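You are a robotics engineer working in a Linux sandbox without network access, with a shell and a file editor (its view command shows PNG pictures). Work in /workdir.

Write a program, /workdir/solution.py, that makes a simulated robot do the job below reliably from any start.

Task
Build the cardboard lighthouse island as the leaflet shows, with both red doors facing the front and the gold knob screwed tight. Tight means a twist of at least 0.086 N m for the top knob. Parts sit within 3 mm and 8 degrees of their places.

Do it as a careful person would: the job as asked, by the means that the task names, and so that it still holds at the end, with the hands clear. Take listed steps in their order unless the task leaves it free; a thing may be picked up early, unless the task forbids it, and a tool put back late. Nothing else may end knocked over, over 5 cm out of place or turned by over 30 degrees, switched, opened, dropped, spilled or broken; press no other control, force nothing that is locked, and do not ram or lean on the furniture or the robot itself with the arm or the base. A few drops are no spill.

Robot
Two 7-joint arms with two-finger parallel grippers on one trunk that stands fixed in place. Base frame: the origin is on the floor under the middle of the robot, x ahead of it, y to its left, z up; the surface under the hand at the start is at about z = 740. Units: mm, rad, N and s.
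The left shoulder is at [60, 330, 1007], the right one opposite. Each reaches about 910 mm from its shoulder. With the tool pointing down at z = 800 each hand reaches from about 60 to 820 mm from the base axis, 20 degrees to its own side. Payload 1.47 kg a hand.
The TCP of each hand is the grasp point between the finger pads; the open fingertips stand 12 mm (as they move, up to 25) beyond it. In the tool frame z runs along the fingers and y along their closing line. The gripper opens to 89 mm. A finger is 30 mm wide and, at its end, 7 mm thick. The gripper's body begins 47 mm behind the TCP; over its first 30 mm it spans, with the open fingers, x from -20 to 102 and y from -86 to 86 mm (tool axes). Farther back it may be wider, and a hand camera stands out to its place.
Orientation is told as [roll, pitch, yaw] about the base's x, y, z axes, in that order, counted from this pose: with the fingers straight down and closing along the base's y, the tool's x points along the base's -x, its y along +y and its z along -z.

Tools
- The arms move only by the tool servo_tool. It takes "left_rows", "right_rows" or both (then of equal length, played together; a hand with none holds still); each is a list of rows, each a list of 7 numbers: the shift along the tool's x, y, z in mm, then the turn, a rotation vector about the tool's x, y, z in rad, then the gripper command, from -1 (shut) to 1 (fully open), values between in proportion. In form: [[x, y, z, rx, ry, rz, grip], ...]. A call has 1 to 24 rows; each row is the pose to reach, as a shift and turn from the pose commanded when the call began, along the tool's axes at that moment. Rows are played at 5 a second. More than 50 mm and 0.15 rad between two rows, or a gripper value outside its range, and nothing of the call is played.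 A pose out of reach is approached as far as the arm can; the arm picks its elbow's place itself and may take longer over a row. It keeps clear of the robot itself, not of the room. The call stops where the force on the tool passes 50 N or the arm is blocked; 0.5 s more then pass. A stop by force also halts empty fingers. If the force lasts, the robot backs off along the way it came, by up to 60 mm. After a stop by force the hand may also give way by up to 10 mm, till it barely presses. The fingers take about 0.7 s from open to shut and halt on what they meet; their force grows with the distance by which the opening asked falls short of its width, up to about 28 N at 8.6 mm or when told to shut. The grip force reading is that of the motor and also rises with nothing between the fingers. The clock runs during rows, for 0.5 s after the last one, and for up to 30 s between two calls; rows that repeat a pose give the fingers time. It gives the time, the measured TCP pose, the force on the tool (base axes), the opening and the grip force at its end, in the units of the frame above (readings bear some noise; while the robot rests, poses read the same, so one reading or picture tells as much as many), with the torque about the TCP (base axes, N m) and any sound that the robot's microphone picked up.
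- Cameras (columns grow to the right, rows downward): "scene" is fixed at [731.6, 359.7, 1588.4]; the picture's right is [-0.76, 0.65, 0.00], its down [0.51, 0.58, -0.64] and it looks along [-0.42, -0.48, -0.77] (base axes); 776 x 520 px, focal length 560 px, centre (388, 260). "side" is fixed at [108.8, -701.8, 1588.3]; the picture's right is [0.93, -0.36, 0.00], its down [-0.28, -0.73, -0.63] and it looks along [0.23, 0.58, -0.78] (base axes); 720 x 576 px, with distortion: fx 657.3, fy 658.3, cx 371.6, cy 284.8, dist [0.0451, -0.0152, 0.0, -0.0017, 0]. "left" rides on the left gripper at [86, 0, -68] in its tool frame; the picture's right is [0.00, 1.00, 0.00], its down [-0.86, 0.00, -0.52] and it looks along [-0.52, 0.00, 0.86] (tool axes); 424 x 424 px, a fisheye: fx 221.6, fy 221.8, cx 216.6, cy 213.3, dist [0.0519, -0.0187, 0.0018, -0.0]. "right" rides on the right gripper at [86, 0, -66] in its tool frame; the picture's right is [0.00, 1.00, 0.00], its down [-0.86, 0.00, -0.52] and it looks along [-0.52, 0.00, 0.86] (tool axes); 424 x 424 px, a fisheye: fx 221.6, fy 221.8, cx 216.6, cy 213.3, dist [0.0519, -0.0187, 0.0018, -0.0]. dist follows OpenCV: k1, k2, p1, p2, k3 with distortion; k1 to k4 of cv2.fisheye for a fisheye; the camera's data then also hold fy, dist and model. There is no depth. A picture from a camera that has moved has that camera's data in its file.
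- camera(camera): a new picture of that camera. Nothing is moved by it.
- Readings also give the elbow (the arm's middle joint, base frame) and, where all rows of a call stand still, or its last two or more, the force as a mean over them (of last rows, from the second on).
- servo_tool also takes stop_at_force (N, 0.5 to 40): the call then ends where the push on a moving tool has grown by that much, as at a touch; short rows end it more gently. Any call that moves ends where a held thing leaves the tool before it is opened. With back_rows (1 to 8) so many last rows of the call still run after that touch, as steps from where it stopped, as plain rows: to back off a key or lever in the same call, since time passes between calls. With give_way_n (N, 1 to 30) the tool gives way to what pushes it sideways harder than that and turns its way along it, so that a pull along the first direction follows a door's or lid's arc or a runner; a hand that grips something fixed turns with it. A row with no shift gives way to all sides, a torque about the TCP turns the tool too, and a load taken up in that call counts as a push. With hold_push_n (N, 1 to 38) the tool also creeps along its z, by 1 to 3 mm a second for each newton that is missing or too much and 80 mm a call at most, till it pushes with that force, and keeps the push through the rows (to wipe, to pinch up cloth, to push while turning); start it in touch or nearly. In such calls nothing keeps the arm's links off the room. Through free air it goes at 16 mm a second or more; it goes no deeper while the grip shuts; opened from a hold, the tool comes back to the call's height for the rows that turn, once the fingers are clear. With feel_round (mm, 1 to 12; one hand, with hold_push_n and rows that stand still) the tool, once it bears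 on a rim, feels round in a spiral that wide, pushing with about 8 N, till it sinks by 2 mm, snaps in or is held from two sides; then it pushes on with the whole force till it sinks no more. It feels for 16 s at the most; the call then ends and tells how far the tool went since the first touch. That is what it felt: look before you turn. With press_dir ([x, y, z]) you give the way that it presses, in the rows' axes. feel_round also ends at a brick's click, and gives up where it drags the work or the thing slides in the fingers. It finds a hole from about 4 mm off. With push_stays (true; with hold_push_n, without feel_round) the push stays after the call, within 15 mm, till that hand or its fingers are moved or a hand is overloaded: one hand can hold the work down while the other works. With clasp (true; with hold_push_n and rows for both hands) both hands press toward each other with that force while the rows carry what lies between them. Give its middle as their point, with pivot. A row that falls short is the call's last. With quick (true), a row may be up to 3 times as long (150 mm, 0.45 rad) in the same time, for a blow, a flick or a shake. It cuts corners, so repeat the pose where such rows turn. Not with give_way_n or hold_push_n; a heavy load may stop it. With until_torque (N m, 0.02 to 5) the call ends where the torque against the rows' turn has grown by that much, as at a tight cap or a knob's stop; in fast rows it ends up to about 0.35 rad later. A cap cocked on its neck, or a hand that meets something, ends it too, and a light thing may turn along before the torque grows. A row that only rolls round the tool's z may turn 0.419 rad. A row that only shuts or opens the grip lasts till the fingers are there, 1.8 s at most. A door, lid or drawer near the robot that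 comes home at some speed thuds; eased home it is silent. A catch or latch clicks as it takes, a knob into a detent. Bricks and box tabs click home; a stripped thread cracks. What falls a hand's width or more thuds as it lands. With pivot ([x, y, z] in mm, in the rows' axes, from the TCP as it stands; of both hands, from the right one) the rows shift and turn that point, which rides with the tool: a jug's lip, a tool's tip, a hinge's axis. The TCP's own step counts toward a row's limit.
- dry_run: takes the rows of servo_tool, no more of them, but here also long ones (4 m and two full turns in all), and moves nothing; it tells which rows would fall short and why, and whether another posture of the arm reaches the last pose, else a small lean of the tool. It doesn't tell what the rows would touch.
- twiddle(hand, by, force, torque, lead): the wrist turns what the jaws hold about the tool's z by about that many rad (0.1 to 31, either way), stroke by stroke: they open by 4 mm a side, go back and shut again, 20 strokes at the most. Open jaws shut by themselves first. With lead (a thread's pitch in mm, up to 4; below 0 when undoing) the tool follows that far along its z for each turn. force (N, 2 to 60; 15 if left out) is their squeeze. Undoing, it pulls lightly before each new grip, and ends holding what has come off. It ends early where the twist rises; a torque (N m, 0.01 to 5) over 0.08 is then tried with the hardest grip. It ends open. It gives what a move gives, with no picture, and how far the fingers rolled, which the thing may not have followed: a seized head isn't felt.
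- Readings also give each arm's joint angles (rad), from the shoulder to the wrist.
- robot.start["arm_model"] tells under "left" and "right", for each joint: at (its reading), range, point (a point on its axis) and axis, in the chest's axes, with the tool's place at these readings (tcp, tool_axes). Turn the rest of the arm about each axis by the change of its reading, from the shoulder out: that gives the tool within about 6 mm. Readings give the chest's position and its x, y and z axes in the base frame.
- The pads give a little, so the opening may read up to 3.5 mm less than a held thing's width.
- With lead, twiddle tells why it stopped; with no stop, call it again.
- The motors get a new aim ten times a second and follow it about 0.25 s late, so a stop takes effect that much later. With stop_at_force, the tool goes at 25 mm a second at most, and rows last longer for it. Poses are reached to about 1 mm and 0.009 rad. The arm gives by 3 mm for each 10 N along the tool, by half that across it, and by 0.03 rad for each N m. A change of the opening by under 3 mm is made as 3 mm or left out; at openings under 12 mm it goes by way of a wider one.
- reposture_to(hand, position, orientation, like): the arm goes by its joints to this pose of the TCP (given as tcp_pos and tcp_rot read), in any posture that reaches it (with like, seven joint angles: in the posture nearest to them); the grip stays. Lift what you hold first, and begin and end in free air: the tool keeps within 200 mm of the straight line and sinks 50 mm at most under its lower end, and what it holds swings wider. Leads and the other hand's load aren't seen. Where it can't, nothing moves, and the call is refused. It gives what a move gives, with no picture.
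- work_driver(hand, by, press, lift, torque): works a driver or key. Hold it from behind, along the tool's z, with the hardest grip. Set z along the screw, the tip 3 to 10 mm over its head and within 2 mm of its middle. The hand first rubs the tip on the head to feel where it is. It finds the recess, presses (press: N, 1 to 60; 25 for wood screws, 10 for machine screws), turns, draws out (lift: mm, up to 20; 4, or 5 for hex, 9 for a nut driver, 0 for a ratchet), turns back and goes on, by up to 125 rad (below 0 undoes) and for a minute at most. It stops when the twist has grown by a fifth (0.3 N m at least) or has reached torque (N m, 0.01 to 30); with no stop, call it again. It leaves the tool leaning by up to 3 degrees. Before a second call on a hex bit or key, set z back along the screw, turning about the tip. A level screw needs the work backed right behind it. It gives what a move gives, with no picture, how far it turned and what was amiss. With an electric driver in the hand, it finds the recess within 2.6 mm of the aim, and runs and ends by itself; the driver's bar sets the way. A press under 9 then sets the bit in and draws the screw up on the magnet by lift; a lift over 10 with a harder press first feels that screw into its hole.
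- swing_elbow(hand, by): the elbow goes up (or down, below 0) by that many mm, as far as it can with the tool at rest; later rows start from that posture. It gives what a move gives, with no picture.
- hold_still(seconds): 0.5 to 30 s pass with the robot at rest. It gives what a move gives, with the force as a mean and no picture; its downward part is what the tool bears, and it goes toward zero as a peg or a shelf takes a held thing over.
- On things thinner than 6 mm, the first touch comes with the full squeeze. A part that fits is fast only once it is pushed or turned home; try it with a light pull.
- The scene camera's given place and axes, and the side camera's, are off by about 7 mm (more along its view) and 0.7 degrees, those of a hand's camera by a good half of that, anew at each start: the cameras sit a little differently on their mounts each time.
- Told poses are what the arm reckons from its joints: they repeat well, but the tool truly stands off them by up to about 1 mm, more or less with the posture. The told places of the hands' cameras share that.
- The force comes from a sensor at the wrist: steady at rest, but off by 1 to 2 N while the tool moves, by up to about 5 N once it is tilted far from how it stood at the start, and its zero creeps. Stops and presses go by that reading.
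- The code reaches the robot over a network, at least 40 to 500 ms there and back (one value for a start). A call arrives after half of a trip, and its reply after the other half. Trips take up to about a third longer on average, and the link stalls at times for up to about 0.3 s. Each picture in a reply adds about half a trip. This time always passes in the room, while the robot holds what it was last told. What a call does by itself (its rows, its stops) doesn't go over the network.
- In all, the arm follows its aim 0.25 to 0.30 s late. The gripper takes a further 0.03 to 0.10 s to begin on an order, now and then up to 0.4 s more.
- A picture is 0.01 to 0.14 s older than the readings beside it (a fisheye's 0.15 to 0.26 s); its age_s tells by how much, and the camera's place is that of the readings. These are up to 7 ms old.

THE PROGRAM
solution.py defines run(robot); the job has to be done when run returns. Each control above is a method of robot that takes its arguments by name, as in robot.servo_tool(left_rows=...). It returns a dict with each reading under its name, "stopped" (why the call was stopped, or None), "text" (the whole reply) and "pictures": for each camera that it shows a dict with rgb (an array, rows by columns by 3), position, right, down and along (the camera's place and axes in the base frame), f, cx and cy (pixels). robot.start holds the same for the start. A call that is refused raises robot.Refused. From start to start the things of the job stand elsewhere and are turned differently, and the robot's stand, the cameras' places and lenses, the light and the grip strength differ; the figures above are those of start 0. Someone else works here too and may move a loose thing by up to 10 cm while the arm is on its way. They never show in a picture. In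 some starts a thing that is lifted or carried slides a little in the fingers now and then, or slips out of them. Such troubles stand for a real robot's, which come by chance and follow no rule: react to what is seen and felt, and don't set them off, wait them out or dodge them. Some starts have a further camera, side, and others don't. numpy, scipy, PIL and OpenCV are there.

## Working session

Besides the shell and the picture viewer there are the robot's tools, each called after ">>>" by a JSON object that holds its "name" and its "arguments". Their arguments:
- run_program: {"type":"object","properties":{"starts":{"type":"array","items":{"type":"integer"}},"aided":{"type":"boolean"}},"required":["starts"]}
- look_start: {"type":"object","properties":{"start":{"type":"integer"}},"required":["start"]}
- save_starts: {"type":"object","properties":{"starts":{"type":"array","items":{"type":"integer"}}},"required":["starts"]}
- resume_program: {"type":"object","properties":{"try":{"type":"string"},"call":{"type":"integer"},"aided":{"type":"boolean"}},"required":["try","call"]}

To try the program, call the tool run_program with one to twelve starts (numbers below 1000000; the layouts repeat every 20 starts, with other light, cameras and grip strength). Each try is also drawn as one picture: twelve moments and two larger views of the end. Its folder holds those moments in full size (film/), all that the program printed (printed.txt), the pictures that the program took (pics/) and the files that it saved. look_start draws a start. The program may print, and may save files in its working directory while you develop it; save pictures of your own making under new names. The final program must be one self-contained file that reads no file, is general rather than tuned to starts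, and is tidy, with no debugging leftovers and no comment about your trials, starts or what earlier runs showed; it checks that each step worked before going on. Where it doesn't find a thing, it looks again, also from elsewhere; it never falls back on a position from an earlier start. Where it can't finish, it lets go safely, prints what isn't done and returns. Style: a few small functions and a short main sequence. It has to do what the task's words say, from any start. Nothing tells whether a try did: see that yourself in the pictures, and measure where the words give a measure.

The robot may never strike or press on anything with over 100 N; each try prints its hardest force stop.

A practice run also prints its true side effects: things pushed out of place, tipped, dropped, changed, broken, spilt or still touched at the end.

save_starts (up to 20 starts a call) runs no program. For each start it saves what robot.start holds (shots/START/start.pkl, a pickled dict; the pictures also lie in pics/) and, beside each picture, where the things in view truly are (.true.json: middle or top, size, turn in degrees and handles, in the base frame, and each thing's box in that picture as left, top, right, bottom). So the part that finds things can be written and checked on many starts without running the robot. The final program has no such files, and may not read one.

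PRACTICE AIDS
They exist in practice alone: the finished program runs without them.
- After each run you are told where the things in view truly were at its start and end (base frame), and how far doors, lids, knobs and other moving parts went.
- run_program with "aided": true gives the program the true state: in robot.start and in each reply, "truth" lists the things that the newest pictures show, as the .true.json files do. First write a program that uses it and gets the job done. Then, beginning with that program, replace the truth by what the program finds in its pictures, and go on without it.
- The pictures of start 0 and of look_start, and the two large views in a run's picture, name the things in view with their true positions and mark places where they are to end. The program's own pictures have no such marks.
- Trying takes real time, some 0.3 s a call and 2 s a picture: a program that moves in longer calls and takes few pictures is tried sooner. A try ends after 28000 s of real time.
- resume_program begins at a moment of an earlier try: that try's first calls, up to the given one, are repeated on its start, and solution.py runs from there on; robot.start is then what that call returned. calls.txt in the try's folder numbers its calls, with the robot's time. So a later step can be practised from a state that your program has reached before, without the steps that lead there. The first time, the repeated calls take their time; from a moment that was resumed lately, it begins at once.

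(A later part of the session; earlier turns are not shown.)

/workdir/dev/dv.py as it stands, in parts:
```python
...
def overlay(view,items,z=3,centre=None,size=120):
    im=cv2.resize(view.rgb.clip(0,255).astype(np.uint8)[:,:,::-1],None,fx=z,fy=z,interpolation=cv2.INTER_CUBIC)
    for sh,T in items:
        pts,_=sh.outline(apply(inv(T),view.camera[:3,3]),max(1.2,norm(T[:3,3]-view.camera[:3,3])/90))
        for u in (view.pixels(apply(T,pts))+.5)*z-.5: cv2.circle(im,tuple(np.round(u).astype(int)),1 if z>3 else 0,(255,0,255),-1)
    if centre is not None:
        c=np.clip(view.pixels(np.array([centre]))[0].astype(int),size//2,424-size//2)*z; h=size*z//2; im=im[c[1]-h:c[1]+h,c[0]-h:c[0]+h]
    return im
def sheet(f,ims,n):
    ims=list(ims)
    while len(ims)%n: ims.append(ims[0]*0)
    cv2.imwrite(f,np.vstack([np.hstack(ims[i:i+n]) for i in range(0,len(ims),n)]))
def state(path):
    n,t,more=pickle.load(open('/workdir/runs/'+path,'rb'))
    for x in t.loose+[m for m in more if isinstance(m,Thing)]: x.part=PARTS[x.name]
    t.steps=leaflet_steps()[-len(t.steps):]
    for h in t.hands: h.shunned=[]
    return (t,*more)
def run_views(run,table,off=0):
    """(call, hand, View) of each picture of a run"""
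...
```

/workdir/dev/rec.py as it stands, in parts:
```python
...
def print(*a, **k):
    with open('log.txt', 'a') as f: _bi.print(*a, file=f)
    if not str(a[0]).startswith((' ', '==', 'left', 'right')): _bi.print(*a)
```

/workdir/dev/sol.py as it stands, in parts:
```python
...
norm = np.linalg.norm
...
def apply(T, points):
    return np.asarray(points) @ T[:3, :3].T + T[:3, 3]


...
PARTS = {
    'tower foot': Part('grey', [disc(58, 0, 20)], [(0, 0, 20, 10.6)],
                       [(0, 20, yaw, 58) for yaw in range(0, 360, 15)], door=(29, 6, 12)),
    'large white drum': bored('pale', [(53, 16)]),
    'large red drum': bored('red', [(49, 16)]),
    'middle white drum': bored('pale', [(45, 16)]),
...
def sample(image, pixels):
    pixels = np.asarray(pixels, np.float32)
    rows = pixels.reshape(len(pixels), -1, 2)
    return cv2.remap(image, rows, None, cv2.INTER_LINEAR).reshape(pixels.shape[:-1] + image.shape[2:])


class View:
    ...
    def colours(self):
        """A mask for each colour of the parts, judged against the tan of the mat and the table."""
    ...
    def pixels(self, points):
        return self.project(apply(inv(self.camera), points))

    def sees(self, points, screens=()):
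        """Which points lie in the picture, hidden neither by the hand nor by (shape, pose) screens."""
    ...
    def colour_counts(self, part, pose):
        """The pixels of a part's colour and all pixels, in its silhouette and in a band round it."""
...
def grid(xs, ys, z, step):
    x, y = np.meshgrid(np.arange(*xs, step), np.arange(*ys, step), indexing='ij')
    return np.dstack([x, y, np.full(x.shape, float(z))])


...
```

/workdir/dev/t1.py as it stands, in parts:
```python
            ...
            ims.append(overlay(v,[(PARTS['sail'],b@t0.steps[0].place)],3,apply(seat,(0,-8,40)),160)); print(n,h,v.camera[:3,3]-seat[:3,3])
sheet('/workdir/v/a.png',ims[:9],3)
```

```bash
cd /workdir/dev && cat src/30_view.py src/40_find.py
```

```text
# ---------------------------------------------------------------- pictures and edge fitting

HUES = {'tan': (0, 0.03), 'pale': (-0.18, -0.22), 'red': (0.75, -0.12), 'orange': (0.37, 0.49), 'yellow': (0, 0.7),
        'green': (-0.62, 0.24), 'blue': (-0.7, -0.55)}


def camera_frame(picture):
    u, _, v = np.linalg.svd(np.array([picture['right'], picture['down'], picture['along']], float).T)
    T = frame(picture['position'])
    T[:3, :3] = u @ v
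    return T


def sample(image, pixels):
    pixels = np.asarray(pixels, np.float32)
    rows = pixels.reshape(len(pixels), -1, 2)
    return cv2.remap(image, rows, None, cv2.INTER_LINEAR).reshape(pixels.shape[:-1] + image.shape[2:])


class View:
    """A hand camera's picture with the poses of the tool and the camera."""

    def __init__(self, picture, tool, mount, opening):
        self.lens = {key: picture[key] for key in ('f', 'fy', 'cx', 'cy', 'dist')}
        self.rgb = picture['rgb'].astype(np.float32)
        self.tool, self.camera = tool, tool @ mount
        self.screens = [(Shape(fingers(round(opening)) + [PALM]), tool)]
        red, green, blue = np.moveaxis(self.rgb, -1, 0)
        contrast = np.dstack([(red + green + blue) / 3, (red - green) * 1.2, (blue - (red + green) / 2) * 1.2])
        self.contrast = cv2.resize(contrast, None, fx=2, fy=2, interpolation=cv2.INTER_CUBIC)

    def colours(self):
        """A mask for each colour of the parts, judged against the tan of the mat and the table."""
        smooth = cv2.GaussianBlur(self.rgb, (0, 0), 0.7)
        red, green, blue = np.moveaxis(np.log(smooth + 4) + 0.45 * (smooth / 255) ** 6, -1, 0)
        tone, tan = np.dstack([red - green, green - blue, (red + green + blue) / 3]), np.array([0.16, 0.16, 5])
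        for spread in (0.13, 0.08):
            near = tone[(norm(tone[..., :2] - tan[:2], axis=-1) < spread) & (tone[..., 2] > 3.8)]
            tan = np.median(near, 0) if len(near) > 3000 else tan
        tone = tone - tan
        nearest = np.argmin([norm(tone[..., :2] - hue, axis=-1) for hue in HUES.values()], 0)
        masks = {name: nearest == i for i, name in enumerate(HUES)}
        masks['gold'] = norm(tone[..., :2] - (0.1, 0.47), axis=-1) < 0.23
        masks['black'] = masks['pale'] & (tone[..., 2] < -0.3)
        masks['grey'] = masks['pale'] & (abs(tone[..., 2] + 0.2) < 0.75)
        masks['cream'] = (masks['pale'] | masks['tan']) & (tone[..., :2].sum(-1) < -0.1) & (tone[..., 2] > -0.55)
        masks['pale'] &= tone[..., 2] > -0.55
        bright = np.log(self.rgb[..., 1] + 4)
        grain = cv2.GaussianBlur(abs(bright - cv2.GaussianBlur(bright, (0, 0), 1.5)), (0, 0), 2.5)
        patches = ndimage.label(ndimage.binary_opening(masks['green'] & (grain < 0.03), iterations=4))[0]
        lawn = (patches > 0) & (np.bincount(patches.ravel())[patches] > 2500)
        masks['fir'] = masks['green'] & ~ndimage.binary_dilation(lawn, iterations=4)
        return {name: mask.astype(np.uint8) for name, mask in masks.items()}

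    def project(self, points):
        """Pixels of points given in the camera's frame."""
        lens, k = self.lens, self.lens['dist']
        off_axis = np.hypot(points[..., 0], points[..., 1]) + 1e-9
        angle = np.arctan2(off_axis, points[..., 2]).clip(0, 1.6)
        bent = angle * (1 + k[0] * angle ** 2 + k[1] * angle ** 4 + k[2] * angle ** 6 + k[3] * angle ** 8)
        return points[..., :2] * (bent / off_axis)[..., None] * (lens['f'], lens['fy']) + (lens['cx'], lens['cy'])

    def pixels(self, points):
        return self.project(apply(inv(self.camera), points))

    def sees(self, points, screens=()):
        """Which points lie in the picture, hidden neither by the hand nor by (shape, pose) screens."""
        pixels, size = self.pixels(points), np.array(self.rgb.shape[1::-1])
        seen = (norm(pixels - size / 2, axis=1) < 0.53 * size[0]) & ((pixels > 4) & (pixels < size - 5)).all(1)
        for shape, pose in [*self.screens, *screens]:
            back = inv(pose)
            seen[seen] = ~shape.hides(apply(back, points[seen]), apply(back, self.camera[:3, 3]))
        return seen

    def colour_counts(self, part, pose):
        """The pixels of a part's colour and all pixels, in its silhouette and in a band round it."""
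        corners = [self.pixels(apply(pose, solid.corners)) for solid in part.coloured]
        low = np.maximum(np.vstack(corners).min(0).astype(int) - 5, 0)
        high = np.maximum(np.vstack(corners).max(0).astype(int) + 6, 0)
        mask = self.colours[part.colour][low[1]:high[1], low[0]:high[0]]
        if min(mask.shape) < 8:
            return np.zeros(4)
        inside = np.zeros(mask.shape, np.uint8)
        for pixels in corners:
            cv2.fillConvexPoly(inside, cv2.convexHull(np.int32((pixels - low) * 16)), 1, shift=4)
        band = cv2.dilate(inside, np.ones((7, 7))) - inside
        return np.array([(mask * inside).sum(), inside.sum(), (mask * band).sum(), band.sum()], float)

    def edges(self, pixels, normals, reach):
        """The offset (px) and strength of the likeliest edge along each normal."""
        steps = np.arange(-reach - 1, reach + 1.01, 0.25)
        line = pixels[:, None] + steps[:, None] * normals[:, None]
        along = (normals[:, ::-1] * (1, -1))[:, None]
        profile = sum(sample(self.contrast, (line + a * along) * 2 + 0.5) for a in (-0.8, 0, 0.8)) / 3
        slope, steps = norm(profile[:, 6:] - profile[:, :-6], axis=-1), steps[4:-4]
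        peaks = (slope[:, 1:-1] >= slope[:, :-2]) & (slope[:, 1:-1] >= slope[:, 2:])
        merit = peaks * slope[:, 1:-1] * np.exp(-(steps / reach) ** 2)
        best, row = merit.argmax(1), np.arange(len(pixels))
        a, b, c = (slope[row, best + i] for i in range(3))
        fine = np.clip(0.5 * (a - c) / np.minimum(a - 2 * b + c, -1e-6), -1, 1)
        return steps[best] + 0.25 * fine, b * peaks[row, best]


def match_outline(view, shape, to_camera, screens, reach):
    """A shape's visible outline points, the picture's edges next to them, the normals and weights."""
    eye = inv(to_camera)[:3, 3]
    distance = norm(eye - shape.corners.mean(0))
    points, directions = shape.outline(eye, max(distance / 130, np.ptp(shape.corners, axis=0).max() / 90))
    seen = view.sees(apply(view.camera @ to_camera, points), screens)
    points, directions = points[seen], directions[seen]
    if not len(points):
        return points, np.zeros((0, 2)), np.zeros((0, 2)), np.zeros(0), np.zeros(0)
    pixels = view.project(apply(to_camera, points))
    tangents = view.project(apply(to_camera, points + 0.2 * directions)) - pixels
    normals = unit(tangents)[:, ::-1] * (1, -1)
    offsets, strengths = view.edges(pixels, normals, reach)
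    return points, pixels + offsets[:, None] * normals, normals, np.clip((strengths - 3) / 18, 0, 1), offsets


def fit(sights, placing, sigma, reaches):
    """Fits parameters with prior 0 +- sigma to the edges in (view, shape, screens) sights.

    placing(parameters) gives each shape's pose in its camera's frame. Returns the parameters and, for each
    outline point, how well it lies on an edge (0 to 1)."""
    sigma = np.asarray(sigma, float)
    x = np.zeros(len(sigma))

    def misses(at):
        return np.concatenate([((view.project(apply(T, m[0])) - m[1]) * m[2]).sum(1)
                               for (view, _, _), T, m in zip(sights, placing(at * sigma), matches)])

    for reach in reaches:
        matches = [match_outline(view, shape, T, screens, reach)
                   for (view, shape, screens), T in zip(sights, placing(x * sigma))]
        trust, miss = np.concatenate([m[3] for m in matches]), misses(x)
        if len(miss) < 10:
            return x * sigma, np.zeros(1)
        slopes = np.stack([misses(x + step) - miss for step in 1e-3 * np.eye(len(x))], 1) / 1e-3
        step = np.zeros(len(x))
        for _ in range(6):
            weights = trust / (1 + ((miss + slopes @ step) / (0.25 * reach)) ** 2) / (0.4 * reach) ** 2
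            step = -np.linalg.solve(slopes.T @ (slopes * weights[:, None]) + np.eye(len(x)),
                                    slopes.T @ (weights * miss) + x)
        x += step
    return x * sigma, np.sqrt(trust) * np.exp(-((miss + slopes @ step) / 0.7) ** 2)


def fit_pose(views, shape, pose, sigma, reaches, screens=(), pivot=None):
    """Refines a pose by shifts along and turns about the axes of a pivot frame, by default at the shape's middle."""
    pivot = frame(apply(pose, shape.middle)) if pivot is None else pivot
    before, after = [inv(view.camera) @ pivot for view in views], inv(pivot) @ pose

    def placing(x):
        moved = frame(x[:3], x[3:]) @ after
        return [T @ moved for T in before]

    x, support = fit([(view, shape, screens) for view in views], placing, sigma, reaches)
    return pivot @ frame(x[:3], x[3:]) @ after, support


def grid(xs, ys, z, step):
    x, y = np.meshgrid(np.arange(*xs, step), np.arange(*ys, step), indexing='ij')
    return np.dstack([x, y, np.full(x.shape, float(z))])


def spot_base(view):
    """The board's rough pose from the blue sea and the green island in it, or None."""
    step = 3
    plane = grid((50, 950), (-600, 600), MAT_GUESS + SEA, step)
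    red, green, blue = np.moveaxis(sample(view.rgb, view.pixels(plane)) + 8, -1, 0)
    sea, land = (blue > 1.5 * red) & (blue > 1.1 * green), (green > 1.3 * red) & (green > 1.1 * blue)
    both = cv2.morphologyEx((sea | land).astype(np.uint8), cv2.MORPH_CLOSE, np.ones((3, 3)))
    count, labels = cv2.connectedComponents(cv2.morphologyEx(both, cv2.MORPH_OPEN, np.ones((5, 5))))
    worth = [min((sea & (labels == i)).sum(), (land & (labels == i)).sum()) for i in range(1, count)]
    if max(worth, default=0) * step ** 2 < 8000:
        return None
    patch = labels == 1 + np.argmax(worth)
    middle, size, angle = cv2.minAreaRect(plane[patch & sea][:, :2].astype(np.float32))
    if abs(max(size) - 249) > 30 or abs(min(size) - 179) > 25:
        return None
    yaw = angle * DEG + (np.pi / 2 if size[0] > size[1] else 0)
    if (plane[patch & land][:, :2].mean(0) - middle) @ (np.cos(yaw), np.sin(yaw)) < 0:
        yaw += np.pi
    return frame((*middle, MAT_GUESS), (0, 0, wrap(yaw)))


def fit_mount(sights, told, error_of):
    """The camera's place on the hand, the errors of the joints' readings and the board's pose.

    sights are (view, the board's pose in its camera, weight); error_of gives what joint errors do to a view."""
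    def unpack(x):
        return told @ frame(4 * x[:3], 0.007 * x[3:6]), 0.002 * x[6:13], start @ frame(x[13:16], (0, 0, x[16] / 100))

    def misses(x):
        mount, errors, board = unpack(x)
        gaps = [(inv(board) @ error_of(view, errors) @ view.tool @ mount @ seen, weight) for view, seen, weight in sights]
        return np.concatenate([x[:13], x[15:16]] + [w * np.r_[T[:3, 3] / 0.4, turn_of(T) / 0.004] for T, w in gaps])

    start = sights[0][0].camera @ sights[0][1]
    start = frame((*start[:2, 3], MAT_GUESS), (0, 0, yaw_of(start)))
    return unpack(optimize.least_squares(misses, np.zeros(17), loss='soft_l1').x)


def calibrate_views(views, told, error_of):
    """Sets the views' cameras right; returns the camera's place on the hand and the board's pose, or None."""
    guesses = [spot_base(view) for view in views[:4]]
    for doubt, reaches in (10, (8, 6, 4, 3, 2, 1.5)), (3, (5, 4, 3, 2, 1.5)), (2, (3, 2, 1.5)):
        fits = [(view, *fit_pose([view], BASE, guess, [doubt] * 3 + [0.015] * 3, reaches))
                for view, guess in zip(views, guesses) if guess is not None]
        sights = [(view, inv(view.camera) @ pose, min(support.sum() / 700, 1))
                  for view, pose, support in fits if support.mean() > 0.6]
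        if len(sights) < 3:
            return None
        mount, errors, board = fit_mount(sights, told, error_of)
        for view in views:
            view.camera = error_of(view, errors) @ view.tool @ mount
        guesses = [board] * len(views)
    print('   calibration', np.round([s.mean() for _, _, s in fits], 2), errors * 1000, board[:3, 3], mount[:3, 3])  #LOG
    return mount, board


# ---------------------------------------------------------------- finding parts

GOOD_MATCH = 0.25


class Thing:
    """A part at a pose, with how well the pictures match it (0 to 1) and how much of them it explains."""

    def __init__(self, name, pose, match=1.0, evidence=0.0):
        self.name, self.part, self.pose, self.match, self.evidence = name, PARTS[name], pose, match, evidence

    @property
    def middle(self):
        return apply(self.pose, self.part.middle)

    def covers(self, point, margin=8):
        """Whether a point lies within the thing's outline as seen from above."""
        return any(solid.top(self.pose, point, margin) > -np.inf for solid in self.part.coloured)


def best_views(views, points, screens, count=4):
    """The nearest views that show most of the points."""
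    distances = [norm(view.camera[:3, 3] - points.mean(0)) for view in views]
    clear = [i for i in np.argsort(distances) if views[i].sees(points, screens).mean() > 0.7]
    return [views[i] for i in clear[:count] if distances[i] < 1.6 * distances[clear[0]]]


def colour_match(views, part, pose):
    """The share of a part's silhouettes that has its colour, less that of the bands round them."""
    hits, area, spill, band = sum(view.colour_counts(part, pose) for view in views)
    return hits / max(area, 1) - spill / max(band, 1)


def fit_silhouette(thing, views, sigma):
    """Moves a thing till its silhouette covers its colour best."""
    def moved(x):
        return frame(thing.middle + x[:3] * sigma[:3], x[3:] * sigma[3:]) @ frame(-thing.middle) @ thing.pose

    best = optimize.minimize(lambda x: 0.004 * x @ x - colour_match(views, thing.part, moved(x)), np.zeros(6),
                             method='Nelder-Mead', options={'initial_simplex': np.eye(7, 6) - 0.15, 'maxfev': 160})
    return Thing(thing.name, moved(best.x))


def refit(thing, views, screens, sigma, reaches, pivot=None):
    pivot = frame(thing.middle) if pivot is None else pivot
    pose, support = fit_pose(views, thing.part, thing.pose, sigma, reaches, screens, pivot)
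    colour = np.sqrt(max(colour_match(views, thing.part, pose), 0))
    return Thing(thing.name, pose, colour * support.mean(), colour * (support - 0.33).sum())


def spots(views, screens, site, plane, colours, quorum):
    """Colour and middle of each patch on a grid of points that a quorum of the views agree on.

    What is seen against the leaflet or against the floor beyond the table's edge doesn't count."""
    def weight(view):
        rays = points - view.camera[:3, 3]
        behind = points + rays * (site[2, 3] + TABLE - 1 - points[:, 2:]) / np.minimum(rays[:, 2:], -1)
        return (view.sees(points, screens) & view.sees(behind, [(CLUTTER, site)])) / norm(rays, axis=1) ** 4

    points, step = plane.reshape(-1, 3), norm((plane[0, 0] - plane[0, 1])[:2])
    weights = np.array([weight(view) for view in views])
    weights = (weights / (weights.sum(0) + 1e-13)).reshape(len(views), *plane.shape[:2])
    pixels = [view.pixels(plane) for view in views]
    for colour in colours:
        share = sum(w * sample(view.colours[colour], at) for view, w, at in zip(views, weights, pixels))
        depth = ndimage.gaussian_filter(ndimage.distance_transform_edt(ndimage.binary_fill_holes(share > quorum)), 1)
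        peaks = (depth == ndimage.maximum_filter(depth, 30 // step)) & (depth * step > 3) & (depth * step < 36)
        for peak in map(tuple, np.argwhere(peaks)):
            core = (norm(plane - plane[peak], axis=-1) < 25) & (depth > 0.7 * depth[peak])
            if peaks[peak]:
                peaks[core] = False
                yield colour, plane[core].mean(0)


def resting(name, floor, spot, turn):
    """A part that is turned so and rests at a spot; floor gives the heights under points."""
    part, pose = PARTS[name], turn.copy()
    pose[:2, 3] = (spot - apply(turn, part.middle))[:2]
    corners = apply(pose, np.vstack([part.corners, (part.corners + np.roll(part.corners, 9, 0)) / 2]))
    return Thing(name, up(np.max(floor(corners) - corners[:, 2])) @ pose)


def guesses(name, floor, spot):
    """The ways in which a part may stand or lie at a spot, each with the doubt in its height and tilt."""
    part, around = PARTS[name], ring(28, 0, count=16)
    uphill = unit((floor(spot + around) - floor(spot)) @ around)
    on_edge = floor(spot + 28 * uphill) > floor(spot - 6 * uphill) + 1
    for yaw in np.arange(0, 360 / part.turns, 30) * DEG:
        level = resting(name, floor, spot, spin(yaw))
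        level.pose[2, 3] = floor(spot) + (4 if part.stem else 0)
        yield level, (4, 0.03) if part.stem else (0.05, 0.003)
        for lean in (14 * DEG, 26 * DEG) if on_edge else ():
            yield resting(name, floor, spot, frame(turn=lean * np.cross(uphill, (0, 0, 1))) @ spin(yaw)), (1.5, 0.08)
    for tilt in {'fir tree': (65, 114), 'sail': (90, -90)}.get(name, (90,)):
        for yaw in np.arange(12) * np.pi / 6:
            yield resting(name, floor, spot, spin(yaw) @ frame(turn=(0, tilt * DEG, 0))), (3, 0.1)


def identify(views, screens, floor, spot, names):
    """For each of the names that may be at a spot, its best fit."""
    views = best_views(views, ring(15, spot[2], spot, 8), screens)
    for name in names if views else ():
        scored = [(colour_match(views, thing.part, thing.pose), thing, doubt)
                  for thing, doubt in guesses(name, floor, spot)]
        scored.sort(key=lambda guess: -guess[0])
        standing = [guess for guess in scored if tilt_of(guess[1].pose) < 0.6]
        lying = [guess for guess in scored[:3] if guess not in standing and guess[0] > standing[0][0] - 0.05]
        fits = []
        for colour, thing, (height, tilt) in standing[:3] + lying:
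            sigma = np.array([5, 5, height, tilt, tilt, 0.3])
            if colour > 0.15 and thing.part.stem:
                fits.append(refit(fit_silhouette(thing, views, sigma), views, screens, sigma / 4, (3, 2, 1.5)))
            elif colour > 0.25:
                fits.append(refit(thing, views, screens, sigma, (5, 4, 3, 2, 1.5)))
        if fits:
            yield max(fits, key=lambda thing: thing.evidence)


def door_turn(thing, views, screens):
    """The turn about a thing's z that brings its -x side to the red door, or None if no view shows the door."""
    depth, half_width, height = thing.part.door
    round_wall = thing.part.turns == ROUND
    turns = np.arange(0, 360, 2 if round_wall else 180) * DEG
    patch = grid((-half_width, half_width + 1), (3, height - 1), -depth, 2).reshape(-1, 3)[:, (2, 0, 1)]
    points = np.array([apply(thing.pose @ spin(turn), patch) for turn in turns])
    outward = unit(points.mean(1) - apply(thing.pose, (0, 0, patch[:, 2].mean())))
    red, weight = np.zeros(len(turns)), np.zeros(len(turns))
    for view in views:
        rays = view.camera[:3, 3] - points.mean(1)
        facing = (unit(rays) * outward).sum(1) * view.sees(points.mean(1), screens)
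        if facing.max() > 0.25 and colour_match([view], thing.part, thing.pose) > 0.3:
            share = (facing > 0.25) * facing / norm(rays, axis=1) ** 4
            tint = np.log(sample(view.rgb, view.pixels(points)) + 4).mean(1) @ (1, -1, 0)
            red, weight = red + share * tint, weight + share
    red = np.where(weight > 0, red / (weight + 1e-20), 0)
    if red.max() < 0.35:
        return None
    near = (abs(wrap(turns - turns[red.argmax()])) < 0.5) * (red - 0.6 * red.max()).clip(0)
    return np.angle(near @ np.exp(1j * turns))
```

```bash
cd /workdir/dev && cat build.py rec.py dv.py ed.py show.py t2.py; ls; ls ../runs | tail -12; df -h /workdir | tail -1
```

```text
#!/usr/bin/env python3
# build.py [extra.py ...] : dev build (with recorder and LOG lines); build.py final : clean build
import glob,sys,re,os
os.chdir('/workdir/dev')
src=''.join(open(f).read() for f in sorted(glob.glob('src/*.py')))
open('sol.py','w').write(src)
if sys.argv[1:]==['final']:
    src=''.join(l for l in src.splitlines(True) if not l.rstrip().endswith('#LOG'))
else:
    src+=''.join('\n\n'+open(f).read() for f in sys.argv[1:])+open('rec.py').read()
open('../solution.py','w').write(src); compile(src,'solution.py','exec'); print(len(src.splitlines()),'lines')


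# ---- dev recorder
import pickle as _pk, time as _tm, traceback as _tb
np.set_printoptions(precision=2, suppress=True, linewidth=170)
class _Rec:
    def __init__(s, r):
        s._r = r; s.start = r.start; s.Refused = r.Refused; s.n = 0; s.f = open('rec.pkl', 'wb'); _pk.dump(('start', {}, r.start), s.f)
    def __getattr__(s, k):
        def call(**kw):
            try: rep = getattr(s._r, k)(**kw)
            except s.Refused as e:
                _pk.dump((k, kw, 'REFUSED ' + str(e)), s.f); s.f.flush(); raise
            s.n += 1; _pk.dump((k, kw, rep), s.f); s.f.flush(); return rep
        return call
_run = run
def run(robot):
    _run(_Rec(robot))
import types as _ty, sys as _sy
_m = _ty.ModuleType('sol'); _m.__dict__.update(globals()); _sy.modules['sol'] = _m
Step.__new__.__defaults__ = (0, 0)
for _c in (Table, Hand, Thing, Part, Shape, Solid, Plan, View, Step): _c.__module__ = 'sol'
def load_state(robot, path):
    n, table, more = _pk.load(open('/workdir/runs/' + path, 'rb')); robot.n = n
    for h in table.hands: h.robot = robot
    for t in table.loose + [m for m in more if isinstance(m, Thing)]: t.part = PARTS[t.name]
    table.steps = leaflet_steps()[-len(table.steps):]
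    return (table, *more)
def save_state(table, tag, *more):
    robot = table.hands[0].robot
    for h in table.hands: h.robot = None
    open('states.txt', 'a').write(f'{tag} {robot.n}\n')
    _pk.dump((robot.n, table, more), open(f'state_{tag}.pkl', 'wb'))
    for h in table.hands: h.robot = robot
import builtins as _bi
def print(*a, **k):
    with open('log.txt', 'a') as f: _bi.print(*a, file=f)
    if not str(a[0]).startswith((' ', '==', 'left', 'right')): _bi.print(*a)
# dev helpers
import sys,pickle,json,glob,time; sys.path.insert(0,'/workdir/dev')
from sol import *
np.set_printoptions(precision=2,suppress=True,linewidth=190)
Step.__new__.__defaults__ = (0, 0)
def truth(s):
    out={}
    for f in glob.glob(f'/workdir/shots/{s%20}/pics/*.true.json'):
        for t in json.load(open(f))['things']: out[(t['name'],tuple(t['centre']))]=t
    return list(out.values())
SURV={0:'010',10:'010',12:'010',1:'011',3:'011',4:'011',11:'012',14:'012',19:'012'}
def survey(s):
    import os
    c=f'/tmp/surv{s}.pkl'
    if not os.path.exists(c):
        d=pickle.load(open(f'/workdir/runs/{SURV[s]}_start{s}/survey.pkl','rb')); o=[]
        for n,(board,l) in d.items():
            mount=l[0][2]
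            if SURV[s]=='010': mount=up(board[2,3]-749)@mount; board=up(749-board[2,3])@board
            views=[View(p,t,mount,OPEN) for p,t,_ in l]
            pl=lambda x:[inv(v.tool@mount@frame(x[:3],x[3:6]))@board@frame(x[6:9],x[9:]) for v in views]
            x,sup=fit([(v,BASE,()) for v in views],pl,[3,3,3,.01,.01,.01,3,3,.1 if SURV[s]=='010' else 3,.001,.001,.02],(4,3,2,1.5,1.5))
            mount=mount@frame(x[:3],x[3:6]); board=board@frame(x[6:9],x[9:]); print(s,n,board[:3,3],turn_of(board)*1000,round(sup.mean(),2))
            o+=[(p,t,mount) for p,t,_ in l]
        pickle.dump((board,o),open(c,'wb'))
    board,o=pickle.load(open(c,'rb'))
    return board,[View(p,t,m,OPEN) for p,t,m in o]
def records(run):
    f=open(f'/workdir/runs/{run}/rec.pkl','rb'); o=[]
    while True:
        try: o.append(pickle.load(f))
        except EOFError: return o
def overlay(view,items,z=3,centre=None,size=120):
    im=cv2.resize(view.rgb.clip(0,255).astype(np.uint8)[:,:,::-1],None,fx=z,fy=z,interpolation=cv2.INTER_CUBIC)
    for sh,T in items:
        pts,_=sh.outline(apply(inv(T),view.camera[:3,3]),max(1.2,norm(T[:3,3]-view.camera[:3,3])/90))
        for u in (view.pixels(apply(T,pts))+.5)*z-.5: cv2.circle(im,tuple(np.round(u).astype(int)),1 if z>3 else 0,(255,0,255),-1)
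    if centre is not None:
        c=np.clip(view.pixels(np.array([centre]))[0].astype(int),size//2,424-size//2)*z; h=size*z//2; im=im[c[1]-h:c[1]+h,c[0]-h:c[0]+h]
    return im
def sheet(f,ims,n):
    ims=list(ims)
    while len(ims)%n: ims.append(ims[0]*0)
    cv2.imwrite(f,np.vstack([np.hstack(ims[i:i+n]) for i in range(0,len(ims),n)]))
def state(path):
    n,t,more=pickle.load(open('/workdir/runs/'+path,'rb'))
    for x in t.loose+[m for m in more if isinstance(m,Thing)]: x.part=PARTS[x.name]
    t.steps=leaflet_steps()[-len(t.steps):]
    for h in t.hands: h.shunned=[]
    return (t,*more)
def run_views(run,table,off=0):
    """(call, hand, View) of each picture of a run"""
    R=[r for r in records(run) if not isinstance(r[2],str)]; op={'left':OPEN,'right':OPEN}; out=[]
    for i,(k,kw,rep) in enumerate(R):
        if k=='camera':
            if kw['camera'] not in op: continue
            h=table.hands[kw['camera']=='right']; p=rep['pictures'][h.name]
            out.append((i+off,h.name,View(p,camera_frame(p)@inv(h.told_mount),h.mount,op[h.name])))
        elif 'left_grip_width' in rep: op={n:rep[n+'_grip_width'] for n in op}
    return out
def sub(p,a,b):
    p='/workdir/dev/src/'+p; s=open(p).read(); assert s.count(a)==1,(p,a,s.count(a)); open(p,'w').write(s.replace(a,b))
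def cut(p,a,b,new):
    p='/workdir/dev/src/'+p; s=open(p).read(); i=s.index(a); j=s.index(b,i) if b else len(s); open(p,'w').write(s[:i]+new+s[j:])
import sys; sys.path.insert(0,'/workdir/dev')
from dv import *
R=[r for r in records(sys.argv[1]) if not isinstance(r[2],str)]; off=int(sys.argv[4]) if len(sys.argv)>4 else 0
for i in range(int(sys.argv[2]),min(int(sys.argv[3])+1,len(R)+off)):
    k,kw,rep=R[i-off]
    if k=='camera': print(i,'camera',kw['camera']); continue
    h=kw.get('hand') or ('left' if 'left_rows' in kw else 'right')
    o={a:(np.round(b,2).tolist() if not isinstance(b,str) else b) for a,b in kw.items() if 'rows' not in a and a!='hand'}
    rows=kw.get(h+'_rows')
    print(i,k[:5],h,(len(rows),np.round(rows[-1],2).tolist()) if rows else '',o or '','\n    t',rep['time_s'],rep[h+'_tcp_pos'],rep[h+'_tcp_rot'],'F',rep[h+'_ft_force'],'T',rep[h+'_torque'],'w',rep[h+'_grip_width'],rep[h+'_gripper_force'])
    for l in rep['text'].splitlines():
        if not l.startswith(('left_','right_','time_s','chest')) and l.strip(): print('    >',l[:330])
from dv import *
run=sys.argv[1]
R=[r for r in records(run) if not isinstance(r[2],str)]
if len(sys.argv)>4:
    for j in R[0][2]['arm_model']['left']['joints'] if 'joints' in R[0][2]['arm_model']['left'] else [R[0][2]['arm_model']['left']]: print(j)
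for i,(k,kw,rep) in enumerate(R):
    if k in('servo_tool','reposture_to') and int(sys.argv[2])<=i<=int(sys.argv[3]):
        h=kw.get('hand') or ('left' if 'left_rows' in kw else 'right')
        p=np.array(rep[h+'_tcp_pos']); s=1 if h=='left' else -1
        print(i,k[:3],h[0],p.round(),np.round(rep[h+'_tcp_rot'],1),'bear',round(np.degrees(np.arctan2(p[1]-330*s,p[0]-60))*s),np.round(rep[h+'_joint angles'],2),np.round(rep[h+'_elbow']),'SHORT' if 'out of reach' in rep['text'] else '')
base.pkl
base2.pkl
basic.py
build.py
dv.py
e.py
e1.py
ed.py
exp.py
geo.py
m1.py
m2.py
m3.py
m4.py
m5.py
m6.py
m7.py
meas.py
rec.py
say.py
show.py
sol.py
src
src_024
t1.py
t2.py
t3.py
t4.py
t5.py
t6.py
t_det.py
t_ho.py
t_k.py
t_knob.py
t_knob2.py
t_knob3.py
t_knob4.py
t_knob5.py
t_plan.py
t_s10.py
t_sail.py
t_survey.py
t_tr.py
x.py
024_start25
024_start30
024_start31
024_start32
025_start41
025_start44
025_start45
025_start50
025_start51
025_start53
025_start55
025_start56
/dev/vda        252G  4.1G   78G   5% /
```

```bash
cd /workdir/dev && cp -r src src_025 && for s in 44 45 50 56; do echo "--- $s"; grep -n -A28 "== cottage [0-9]" ../runs/025_start$s/log.txt | cut -c1-150 | head -34; done
```

```text
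--- 44
181:== cottage 299 840
182-      again cottage 0.57>0.67 [-0.42  0.35  0.  ]
183-   plan right cost 0.2 match 0.67 lean 0 wound 193 [ 0. -0. 29.] [ 455.  -226.9  760.4] tilt 0
184-      grip 34 33.6 8.5 [0.7, 0.2, -0.1]
185-      held 0.73/0.73 [-0.1  1.  -0.1 -0.3 -1.   0. ] 33.6
186-      board 0.77 n 757 [-0.11 -0.74  0.02] [ 1.07 -3.46  1.17]
187-      push left -0.9 lowest -1.0 meets 51.6 [0.26 0.26] [-1.7, -0.9, 4.0]
188-      board 0.72 n 904 [-0.03  0.02  0.11] [-0.69 -2.61  0.67]
189-      seated 0.73 [ 0.46 -0.77  1.27] [ 0.76 -0.17  0.03]
190-      board 0.67 n 866 [0.6  0.42 0.31] [-0.01  0.89  0.26]
191-      seated 0.36 [-0.25 -0.31  0.66] [-0.04  0.73  0.24]
192-Trouble with the cottage: the cottage's door doesn't face the front.
193-      board 0.69 n 1286 [0.57 0.26 0.56] [-4.08  0.22  0.91]
194-      seated 0.75 [-0.64 -0.56  2.43] [ 0.07 -0.57 -0.2 ]
195-      board 0.67 n 868 [-0.51  0.02  0.37] [ 1.03 -0.9   0.9 ]
196-      seated 0.38 [-0.49 -0.27  1.08] [ 0.26 -0.12  0.55]
197-Trouble with the cottage: the cottage's door doesn't face the front.
198-      board 0.74 n 929 [-0.52 -0.32  0.15] [ 0.29 -1.72  0.02]
199-      seated 0.66 [-0.3  -1.01  1.49] [0.19 0.64 0.19]
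200-      board 0.67 n 857 [0.55 0.69 0.45] [ 0.27 -1.4   0.02]
201-      seated 0.38 [-0.14 -0.27  0.78] [ 0.1  -0.15  0.53]
202-Trouble with the cottage: the cottage's door doesn't face the front.
203-      board 0.72 n 1115 [-0.3  -1.39  0.51] [-1.08 -2.39 -2.11]
204-      seated 0.71 [ 0.25 -0.62  0.62] [0.44 0.34 0.29]
205-      board 0.66 n 862 [0.31 1.1  0.55] [0.61 0.12 0.56]
206-      seated 0.28 [-0.07 -0.31  0.64] [0.   0.38 0.39]
207-Trouble with the cottage: the cottage's door doesn't face the front.
208-      board 0.67 n 1398 [ 0.25 -1.05  0.36] [-1.33 -2.71  0.44]
209-      seated 0.73 [ 0.56 -0.55  2.14] [ 0.13  1.01 -0.14]
--- 45
267:== cottage 370 952
268-      again cottage 0.62>0.56 [-0.77  0.43  0.  ]
269-   plan right cost 0.5 match 0.56 lean 0 wound 117 [ 0. -0. 29.] [ 326.9 -300.9  760.9] tilt 0
270-      grip 34 33.3 15.1 [-0.2, -0.2, -0.1]
271-      held 0.39/0.47 [ 2.5 -0.2  2.7 -0.   0.5 -0.5] 33.3
272-      board 0.77 n 748 [-0.8  -0.11  0.53] [ 0.98 -3.31 -0.14]
273-      push left 52.6 lowest -1.0 meets 51.6 [0.51 0.19] [-0.3, 0.3, 3.4]
274-      held 0.46/0.53 [-0.7 -0.  -0.6  0.  -2.6  0.3] 33.3
275-      board 0.78 n 741 [ 0.22 -0.07  0.66] [ 1.76 -4.49  0.09]
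276-      stuck at 53.6 > 51.6 meets 51.6 [1.06 3.35]
277-      push left 1.0 lowest -1.0 meets 51.6 [ 0.18 -0.07] [-2.1, -1.9, 5.0]
278-      board 0.77 n 922 [-0.41 -0.13  0.34] [ 0.84 -3.2  -3.64]
279-      seated 0.00 [0.65 0.14 0.5 ] [ 0.95 -0.36  0.04]
280-      board 0.75 n 1202 [ 0.22  0.5  -0.03] [-0.42 -0.74  0.87]
281-      seated 0.08 [-0.26  0.03  1.55] [-0.15 -0.27 -0.15]
282-      board 0.71 n 1473 [ 0.29 -0.5  -0.48] [-1.86 -0.81  0.46]
283-      seated 0.00 [0.75 0.1  1.82] [-0.01  0.73  0.16]
284-      board 0.74 n 1206 [-0.16  0.63  0.02] [-0.47 -0.67 -0.53]
285-      seated 0.09 [-0.38  0.03  1.76] [-0.13 -0.27 -0.3 ]
286-Trouble with the cottage: the cottage is not at its place.
287-      board 0.74 n 1206 [-0.36 -0.19 -0.14] [-0.68 -0.5  -0.18]
288-      seated 0.07 [-0.4   0.03  1.84] [-0.32 -0.33 -0.02]
289-      via rest left [ 2.61 -0.58 -1.17  2.08 -0.94  1.35 -1.53] None
290-      again chimney pot 0.77>0.55 [ 0.55 -1.19 -0.  ]
291-      again fir tree 0.67>0.68 [-0.82 -0.32 -0.94]
292-      again chimney pot 0.70>0.53 [-0.73 -0.48 -0.  ]
293-      again fir tree 0.68>0.59 [1.16 0.64 0.49]
294-      again chimney pot 0.53>0.54 [1.12 0.67 0.  ]
295-      again sail 0.45>0.56 [ 0.32 -0.28  0.95]
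--- 50
173:== cottage 286 841
174-      again cottage 0.63>0.00 [1.11 0.38 0.  ]
175-      new cottage 0.34 [ 287.38 -341.95  760.9 ] 0
176-      again cottage 0.34>0.24 [-0.09 -1.42  0.  ]
177-      again fir tree 0.60>0.00 [ 0.77  0.54 -0.21]
178-      again chimney pot 0.70>0.52 [ 0.28 -0.02 -0.  ]
179-      again cottage roof 0.61>0.49 [ 0.64 -0.11  0.  ]
180-      again sail 0.57>0.70 [0.82 0.03 0.01]
181-      new cottage 0.69 [ 284.71 -348.74  760.87] 0
182-      new fir tree 0.57 [ 466.68 -261.    763.99] 115
183-Trouble with the cottage: the cottage is no longer where it was.
184-      board 0.75 n 1105 [-0.23  0.96  0.34] [-0.23  0.35  0.52]
185-      seated 0.00 [-0.06 -0.24 -0.07] [ 0.14 -0.04 -0.42]
186-      again cottage 0.69>0.66 [-0.11  0.03  0.  ]
187-   plan right cost 0.5 match 0.66 lean 15 wound 201 [ 3. -0. 31.] [ 284.6 -348.7  760.9] tilt 0
188-      grip 34 33.2 15.3 [-0.4, -1.0, -0.4]
189-      held 0.60/0.61 [-0.6  0.3  0.2 -0.3 -0.8  0.3] 33.2
190-      board 0.74 n 875 [-0.79 -0.41  0.6 ] [ 0.39 -3.52 -1.  ]
191-      push left 0.2 lowest -1.0 meets 51.6 [0.55 0.03] [-2.4, -1.7, 4.2]
192-      board 0.70 n 1083 [0.37 0.16 0.36] [ 1.48 -4.09  0.65]
193-      seated 0.61 [ 0.15 -0.73  0.68] [0.11 0.57 0.03]
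194-      board 0.71 n 874 [0.06 0.41 0.18] [ 2.8  -1.17  0.63]
195-      seated 0.34 [-0.22 -0.28  1.64] [ 0.07 -1.93  0.78]
196-Trouble with the cottage: the cottage's door doesn't face the front.
197-      board 0.75 n 926 [-0.14 -0.67 -0.27] [ 2.62 -2.32 -0.72]
198-      seated 0.67 [ 0.06 -0.44  0.54] [0.41 0.57 0.65]
199-      board 0.72 n 869 [ 0.15  0.06 -0.12] [ 1.94 -1.02  1.01]
200-      seated 0.33 [-0.13 -0.21  1.18] [ 0.44 -0.96  0.79]
201-Trouble with the cottage: the cottage's door doesn't face the front.
--- 56
190:== cottage 313 832
191-      again chimney pot 0.78>0.42 [-0.59  1.99 -0.  ]
192-      again cottage 0.63>0.61 [-0.34 -0.12  0.01]
193-      new chimney pot 0.42 [ 410.13 -168.65  756.77] 0
194-   plan right cost 0.4 match 0.61 lean 0 wound 195 [ 0.  0. 37.] [ 481.6 -221.1  760.8] tilt 0
195-      grip 34 33.6 13.5 [-0.4, -0.9, 0.4]
196-      held 0.76/0.76 [-0.   0.7 -0.   0.1 -1.2 -0.2] 33.6
197-      board 0.79 n 751 [-1.13 -1.47  0.63] [ 2.03 -1.79 -0.9 ]
198-      push left -0.2 lowest -1.0 meets 51.6 [0.08 0.89] [-0.1, -0.8, 1.0]
199-      board 0.77 n 886 [-0.01  0.25  0.45] [ 1.18 -1.59  0.07]
200-      seated 0.68 [ 0.03 -0.3   0.72] [ 0.38  0.24 -0.36]
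201-      board 0.69 n 861 [0.1  0.71 0.56] [1.61 1.49 2.28]
202-      seated 0.31 [-0.1  -0.17  0.57] [-0.27  0.34 -0.39]
203-Trouble with the cottage: the cottage's door doesn't face the front.
204-      board 0.76 n 1276 [ 0.26 -0.2   0.11] [-2.25 -0.82 -1.33]
205-      seated 0.77 [-0.61 -0.16  2.19] [-0.09 -0.56 -0.03]
206-      board 0.71 n 866 [-0.18  0.25  0.34] [1.26 1.97 1.94]
207-      seated 0.35 [-0.17 -0.04  0.75] [ 0.05  0.18 -0.05]
208-Trouble with the cottage: the cottage's door doesn't face the front.
209-      board 0.80 n 893 [-0.17 -0.31  0.43] [ 2.09 -1.36 -1.14]
210-      seated 0.61 [-0.32 -0.54  1.07] [ 0.13  0.43 -0.19]
211-      board 0.70 n 870 [ 0.45 -0.26  0.69] [2.48 1.   0.85]
212-      seated 0.30 [-0.22 -0.03  0.86] [-0.02  0.11 -0.5 ]
213-Trouble with the cottage: the cottage's door doesn't face the front.
214-      board 0.77 n 1055 [-0.53 -0.57  0.2 ] [-0.18  0.37 -1.63]
215-      seated 0.66 [ 0.06 -0.19  0.71] [ 0.73  0.45 -0.27]
216-      board 0.70 n 868 [0.32 0.8  0.33] [2.21 1.98 1.14]
217-      seated 0.36 [-0.13 -0.09  0.65] [ 0.07  0.2  -0.76]
218-Trouble with the cottage: the cottage's door doesn't face the front.
```

```bash
cd /workdir/dev && cat > t7.py <<'EOF'
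from dv import *
ims=[]
for s,a,b in ((44,299,325),(45,370,400),(50,286,335)):
    run=f'025_start{s}'
    t,=state(run+'/state_7.pkl')
    vs=[(i,n,v) for i,n,v in run_views(run,t) if a<=i<=b][-4:] if s!=45 else [(i,n,v) for i,n,v in run_views(run,t) if a<=i<=b][3:7]
    seat=t.board@t.steps[0].place
    for i,n,v in vs:
        im=overlay(v,[],2,apply(seat,(0,0,12)),120)
        m=v.colours['pale']*255
        c=np.clip(v.pixels(np.array([apply(seat,(0,0,12))]))[0].astype(int),60,364)
        mm=cv2.resize(m[c[1]-60:c[1]+60,c[0]-60:c[0]+60],None,fx=2,fy=2,interpolation=0)
        cv2.putText(im,f'{s} {i} {n}',(3,14),0,.5,(0,0,0),1)
        ims+=[im,np.dstack([mm]*3)]
        print(s,i,n,t.steps[0].name,v.colour_counts(PARTS['cottage'],seat))
sheet('/workdir/v/a.png',ims,8)
EOF
python3 t7.py
```

```text
44 315 right cottage [3215. 4297.   55.  864.]
44 318 right cottage [1388. 2683.  228.  684.]
44 323 right cottage [1606. 2014.  132.  600.]
44 325 right cottage [1387. 2695.  221.  684.]
45 384 right cottage [   0. 3649.    0.  798.]
45 394 right cottage [   0. 3647.    0.  798.]
45 397 right cottage [  21. 2395.    0.  684.]
45 400 right cottage [   0. 1874.    0.  564.]
50 324 right cottage [2935. 4214.   48. 1062.]
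50 327 right cottage [1179. 2604.  206.  678.]
50 332 right cottage [3240. 4191.   56. 1038.]
50 335 right cottage [1215. 2652.  194.  678.]
```

View /workdir/v/a.png

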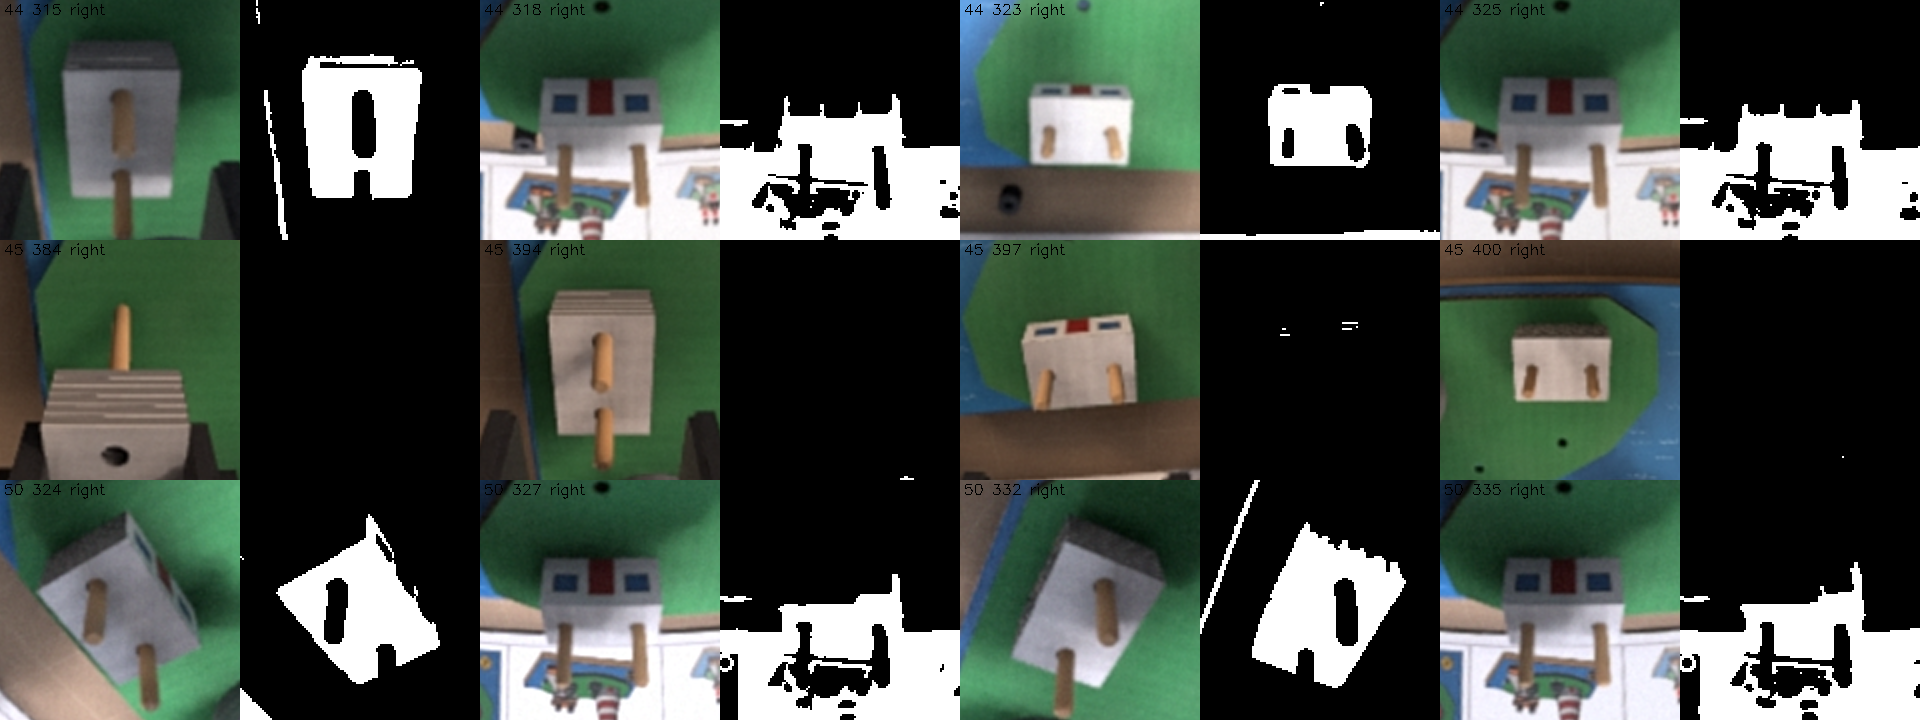

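```bash
cd /workdir/dev && cat > t7.py <<'EOF'
from dv import *
def tone(v):
    smooth = cv2.GaussianBlur(v.rgb, (0, 0), 0.7)
    red, green, blue = np.moveaxis(np.log(smooth + 4) + 0.45 * (smooth / 255) ** 6, -1, 0)
    return np.dstack([red - green, green - blue, (red + green + blue) / 3]).astype(np.float32)
def old(t):
    tan=np.array([0.16, 0.16, 5])
    for spread in (0.13, 0.08):
        near = t[(norm(t[..., :2] - tan[:2], axis=-1) < spread) & (t[..., 2] > 3.8)]
        tan = np.median(near, 0) if len(near) > 3000 else tan
    return tan
for s in (41,44,45,50,51,53,55,56):
    run=f'025_start{s}'
    t,=state(run+'/state_20.pkl')
    pts=apply(t.site,grid((-200,140),(-350,350),0,6).reshape(-1,3))
    out={'left':[],'right':[]}
    for i,n,v in run_views(run,t):
        ok=v.sees(pts,t.screens)
        if ok.sum()<300: continue
        T=tone(v); px=v.pixels(pts[ok]); w=1/norm(pts[ok]-v.camera[:3,3],axis=1)**3
        k=np.random.choice(len(px),3000,p=w/w.sum())
        m=np.median(sample(T,px[k][:,None])[:,0],0)
        out[n].append(np.r_[m,old(T)-m])
    for n in out:
        o=np.array(out[n]); print(s,n,len(o),'first8',np.median(o[:8,:3],0),'p5',np.percentile(o[:,:3],5,0),'p95',np.percentile(o[:,:3],95,0),'old-err min',o[:,3:].min(0),'max',o[:,3:].max(0))
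EOF
python3 t7.py
```

```text
41 left 26 first8 [0.22 0.17 5.17] p5 [0.18 0.16 4.81] p95 [0.3  0.21 5.34] old-err min [-0.19 -0.08 -0.57] max [0.01 0.02 0.08]
41 right 43 first8 [0.2  0.21 4.9 ] p5 [0.18 0.2  4.69] p95 [0.23 0.22 5.11] old-err min [-0.02 -0.   -0.33] max [0.18 0.04 0.21]
44 left 39 first8 [0.14 0.13 4.9 ] p5 [0.13 0.12 4.65] p95 [0.16 0.15 5.14] old-err min [-0.01 -0.01 -0.21] max [0.01 0.02 0.18]
44 right 46 first8 [0.2  0.15 4.96] p5 [0.18 0.14 4.69] p95 [0.25 0.17 5.24] old-err min [-0.05 -0.   -0.25] max [0.03 0.02 0.14]
45 left 56 first8 [0.23 0.19 4.67] p5 [0.23 0.18 4.48] p95 [0.26 0.22 4.84] old-err min [-0.03 -0.02 -0.05] max [0.   0.01 0.09]
45 right 100 first8 [0.25 0.21 4.58] p5 [0.24 0.19 4.28] p95 [0.27 0.24 4.77] old-err min [-0.13 -0.15 -0.35] max [0.   0.04 0.92]
50 left 29 first8 [0.15 0.1  4.88] p5 [0.15 0.09 4.69] p95 [0.17 0.1  5.02] old-err min [-0.01 -0.   -0.01] max [0.01 0.01 0.23]
50 right 56 first8 [0.18 0.1  5.  ] p5 [0.16 0.1  4.6 ] p95 [0.21 0.11 5.17] old-err min [-0.02 -0.   -0.11] max [0.02 0.02 0.25]
51 left 79 first8 [0.17 0.12 4.92] p5 [0.15 0.11 4.63] p95 [0.18 0.13 5.09] old-err min [-0.01 -0.   -0.06] max [0.01 0.01 0.14]
51 right 42 first8 [0.15 0.12 4.94] p5 [0.13 0.12 4.81] p95 [0.17 0.14 5.16] old-err min [-0.04 -0.   -0.3 ] max [0.02 0.02 0.14]
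53 left 40 first8 [0.15 0.16 4.92] p5 [0.14 0.15 4.82] p95 [0.16 0.17 5.06] old-err min [-0.01 -0.   -0.04] max [0.01 0.02 0.21]
53 right 65 first8 [0.14 0.14 4.93] p5 [0.1  0.13 4.68] p95 [0.15 0.15 5.05] old-err min [-0.01 -0.   -0.13] max [0.02 0.02 0.19]
55 left 28 first8 [0.21 0.21 4.87] p5 [0.2  0.21 4.66] p95 [0.24 0.23 5.08] old-err min [-0.08 -0.03 -0.29] max [0.01 0.01 0.09]
55 right 20 first8 [0.21 0.21 4.95] p5 [0.19 0.21 4.81] p95 [0.23 0.22 5.07] old-err min [-0.08 -0.05 -0.43] max [0.01 0.01 0.05]
56 left 40 first8 [0.25 0.15 5.17] p5 [0.21 0.14 4.88] p95 [0.32 0.19 5.37] old-err min [-0.17 -0.1  -0.37] max [0.02 0.01 0.21]
56 right 45 first8 [0.21 0.16 4.99] p5 [0.19 0.15 4.59] p95 [0.27 0.19 5.29] old-err min [-0.1  -0.04 -0.51] max [0.02 0.02 0.28]
```

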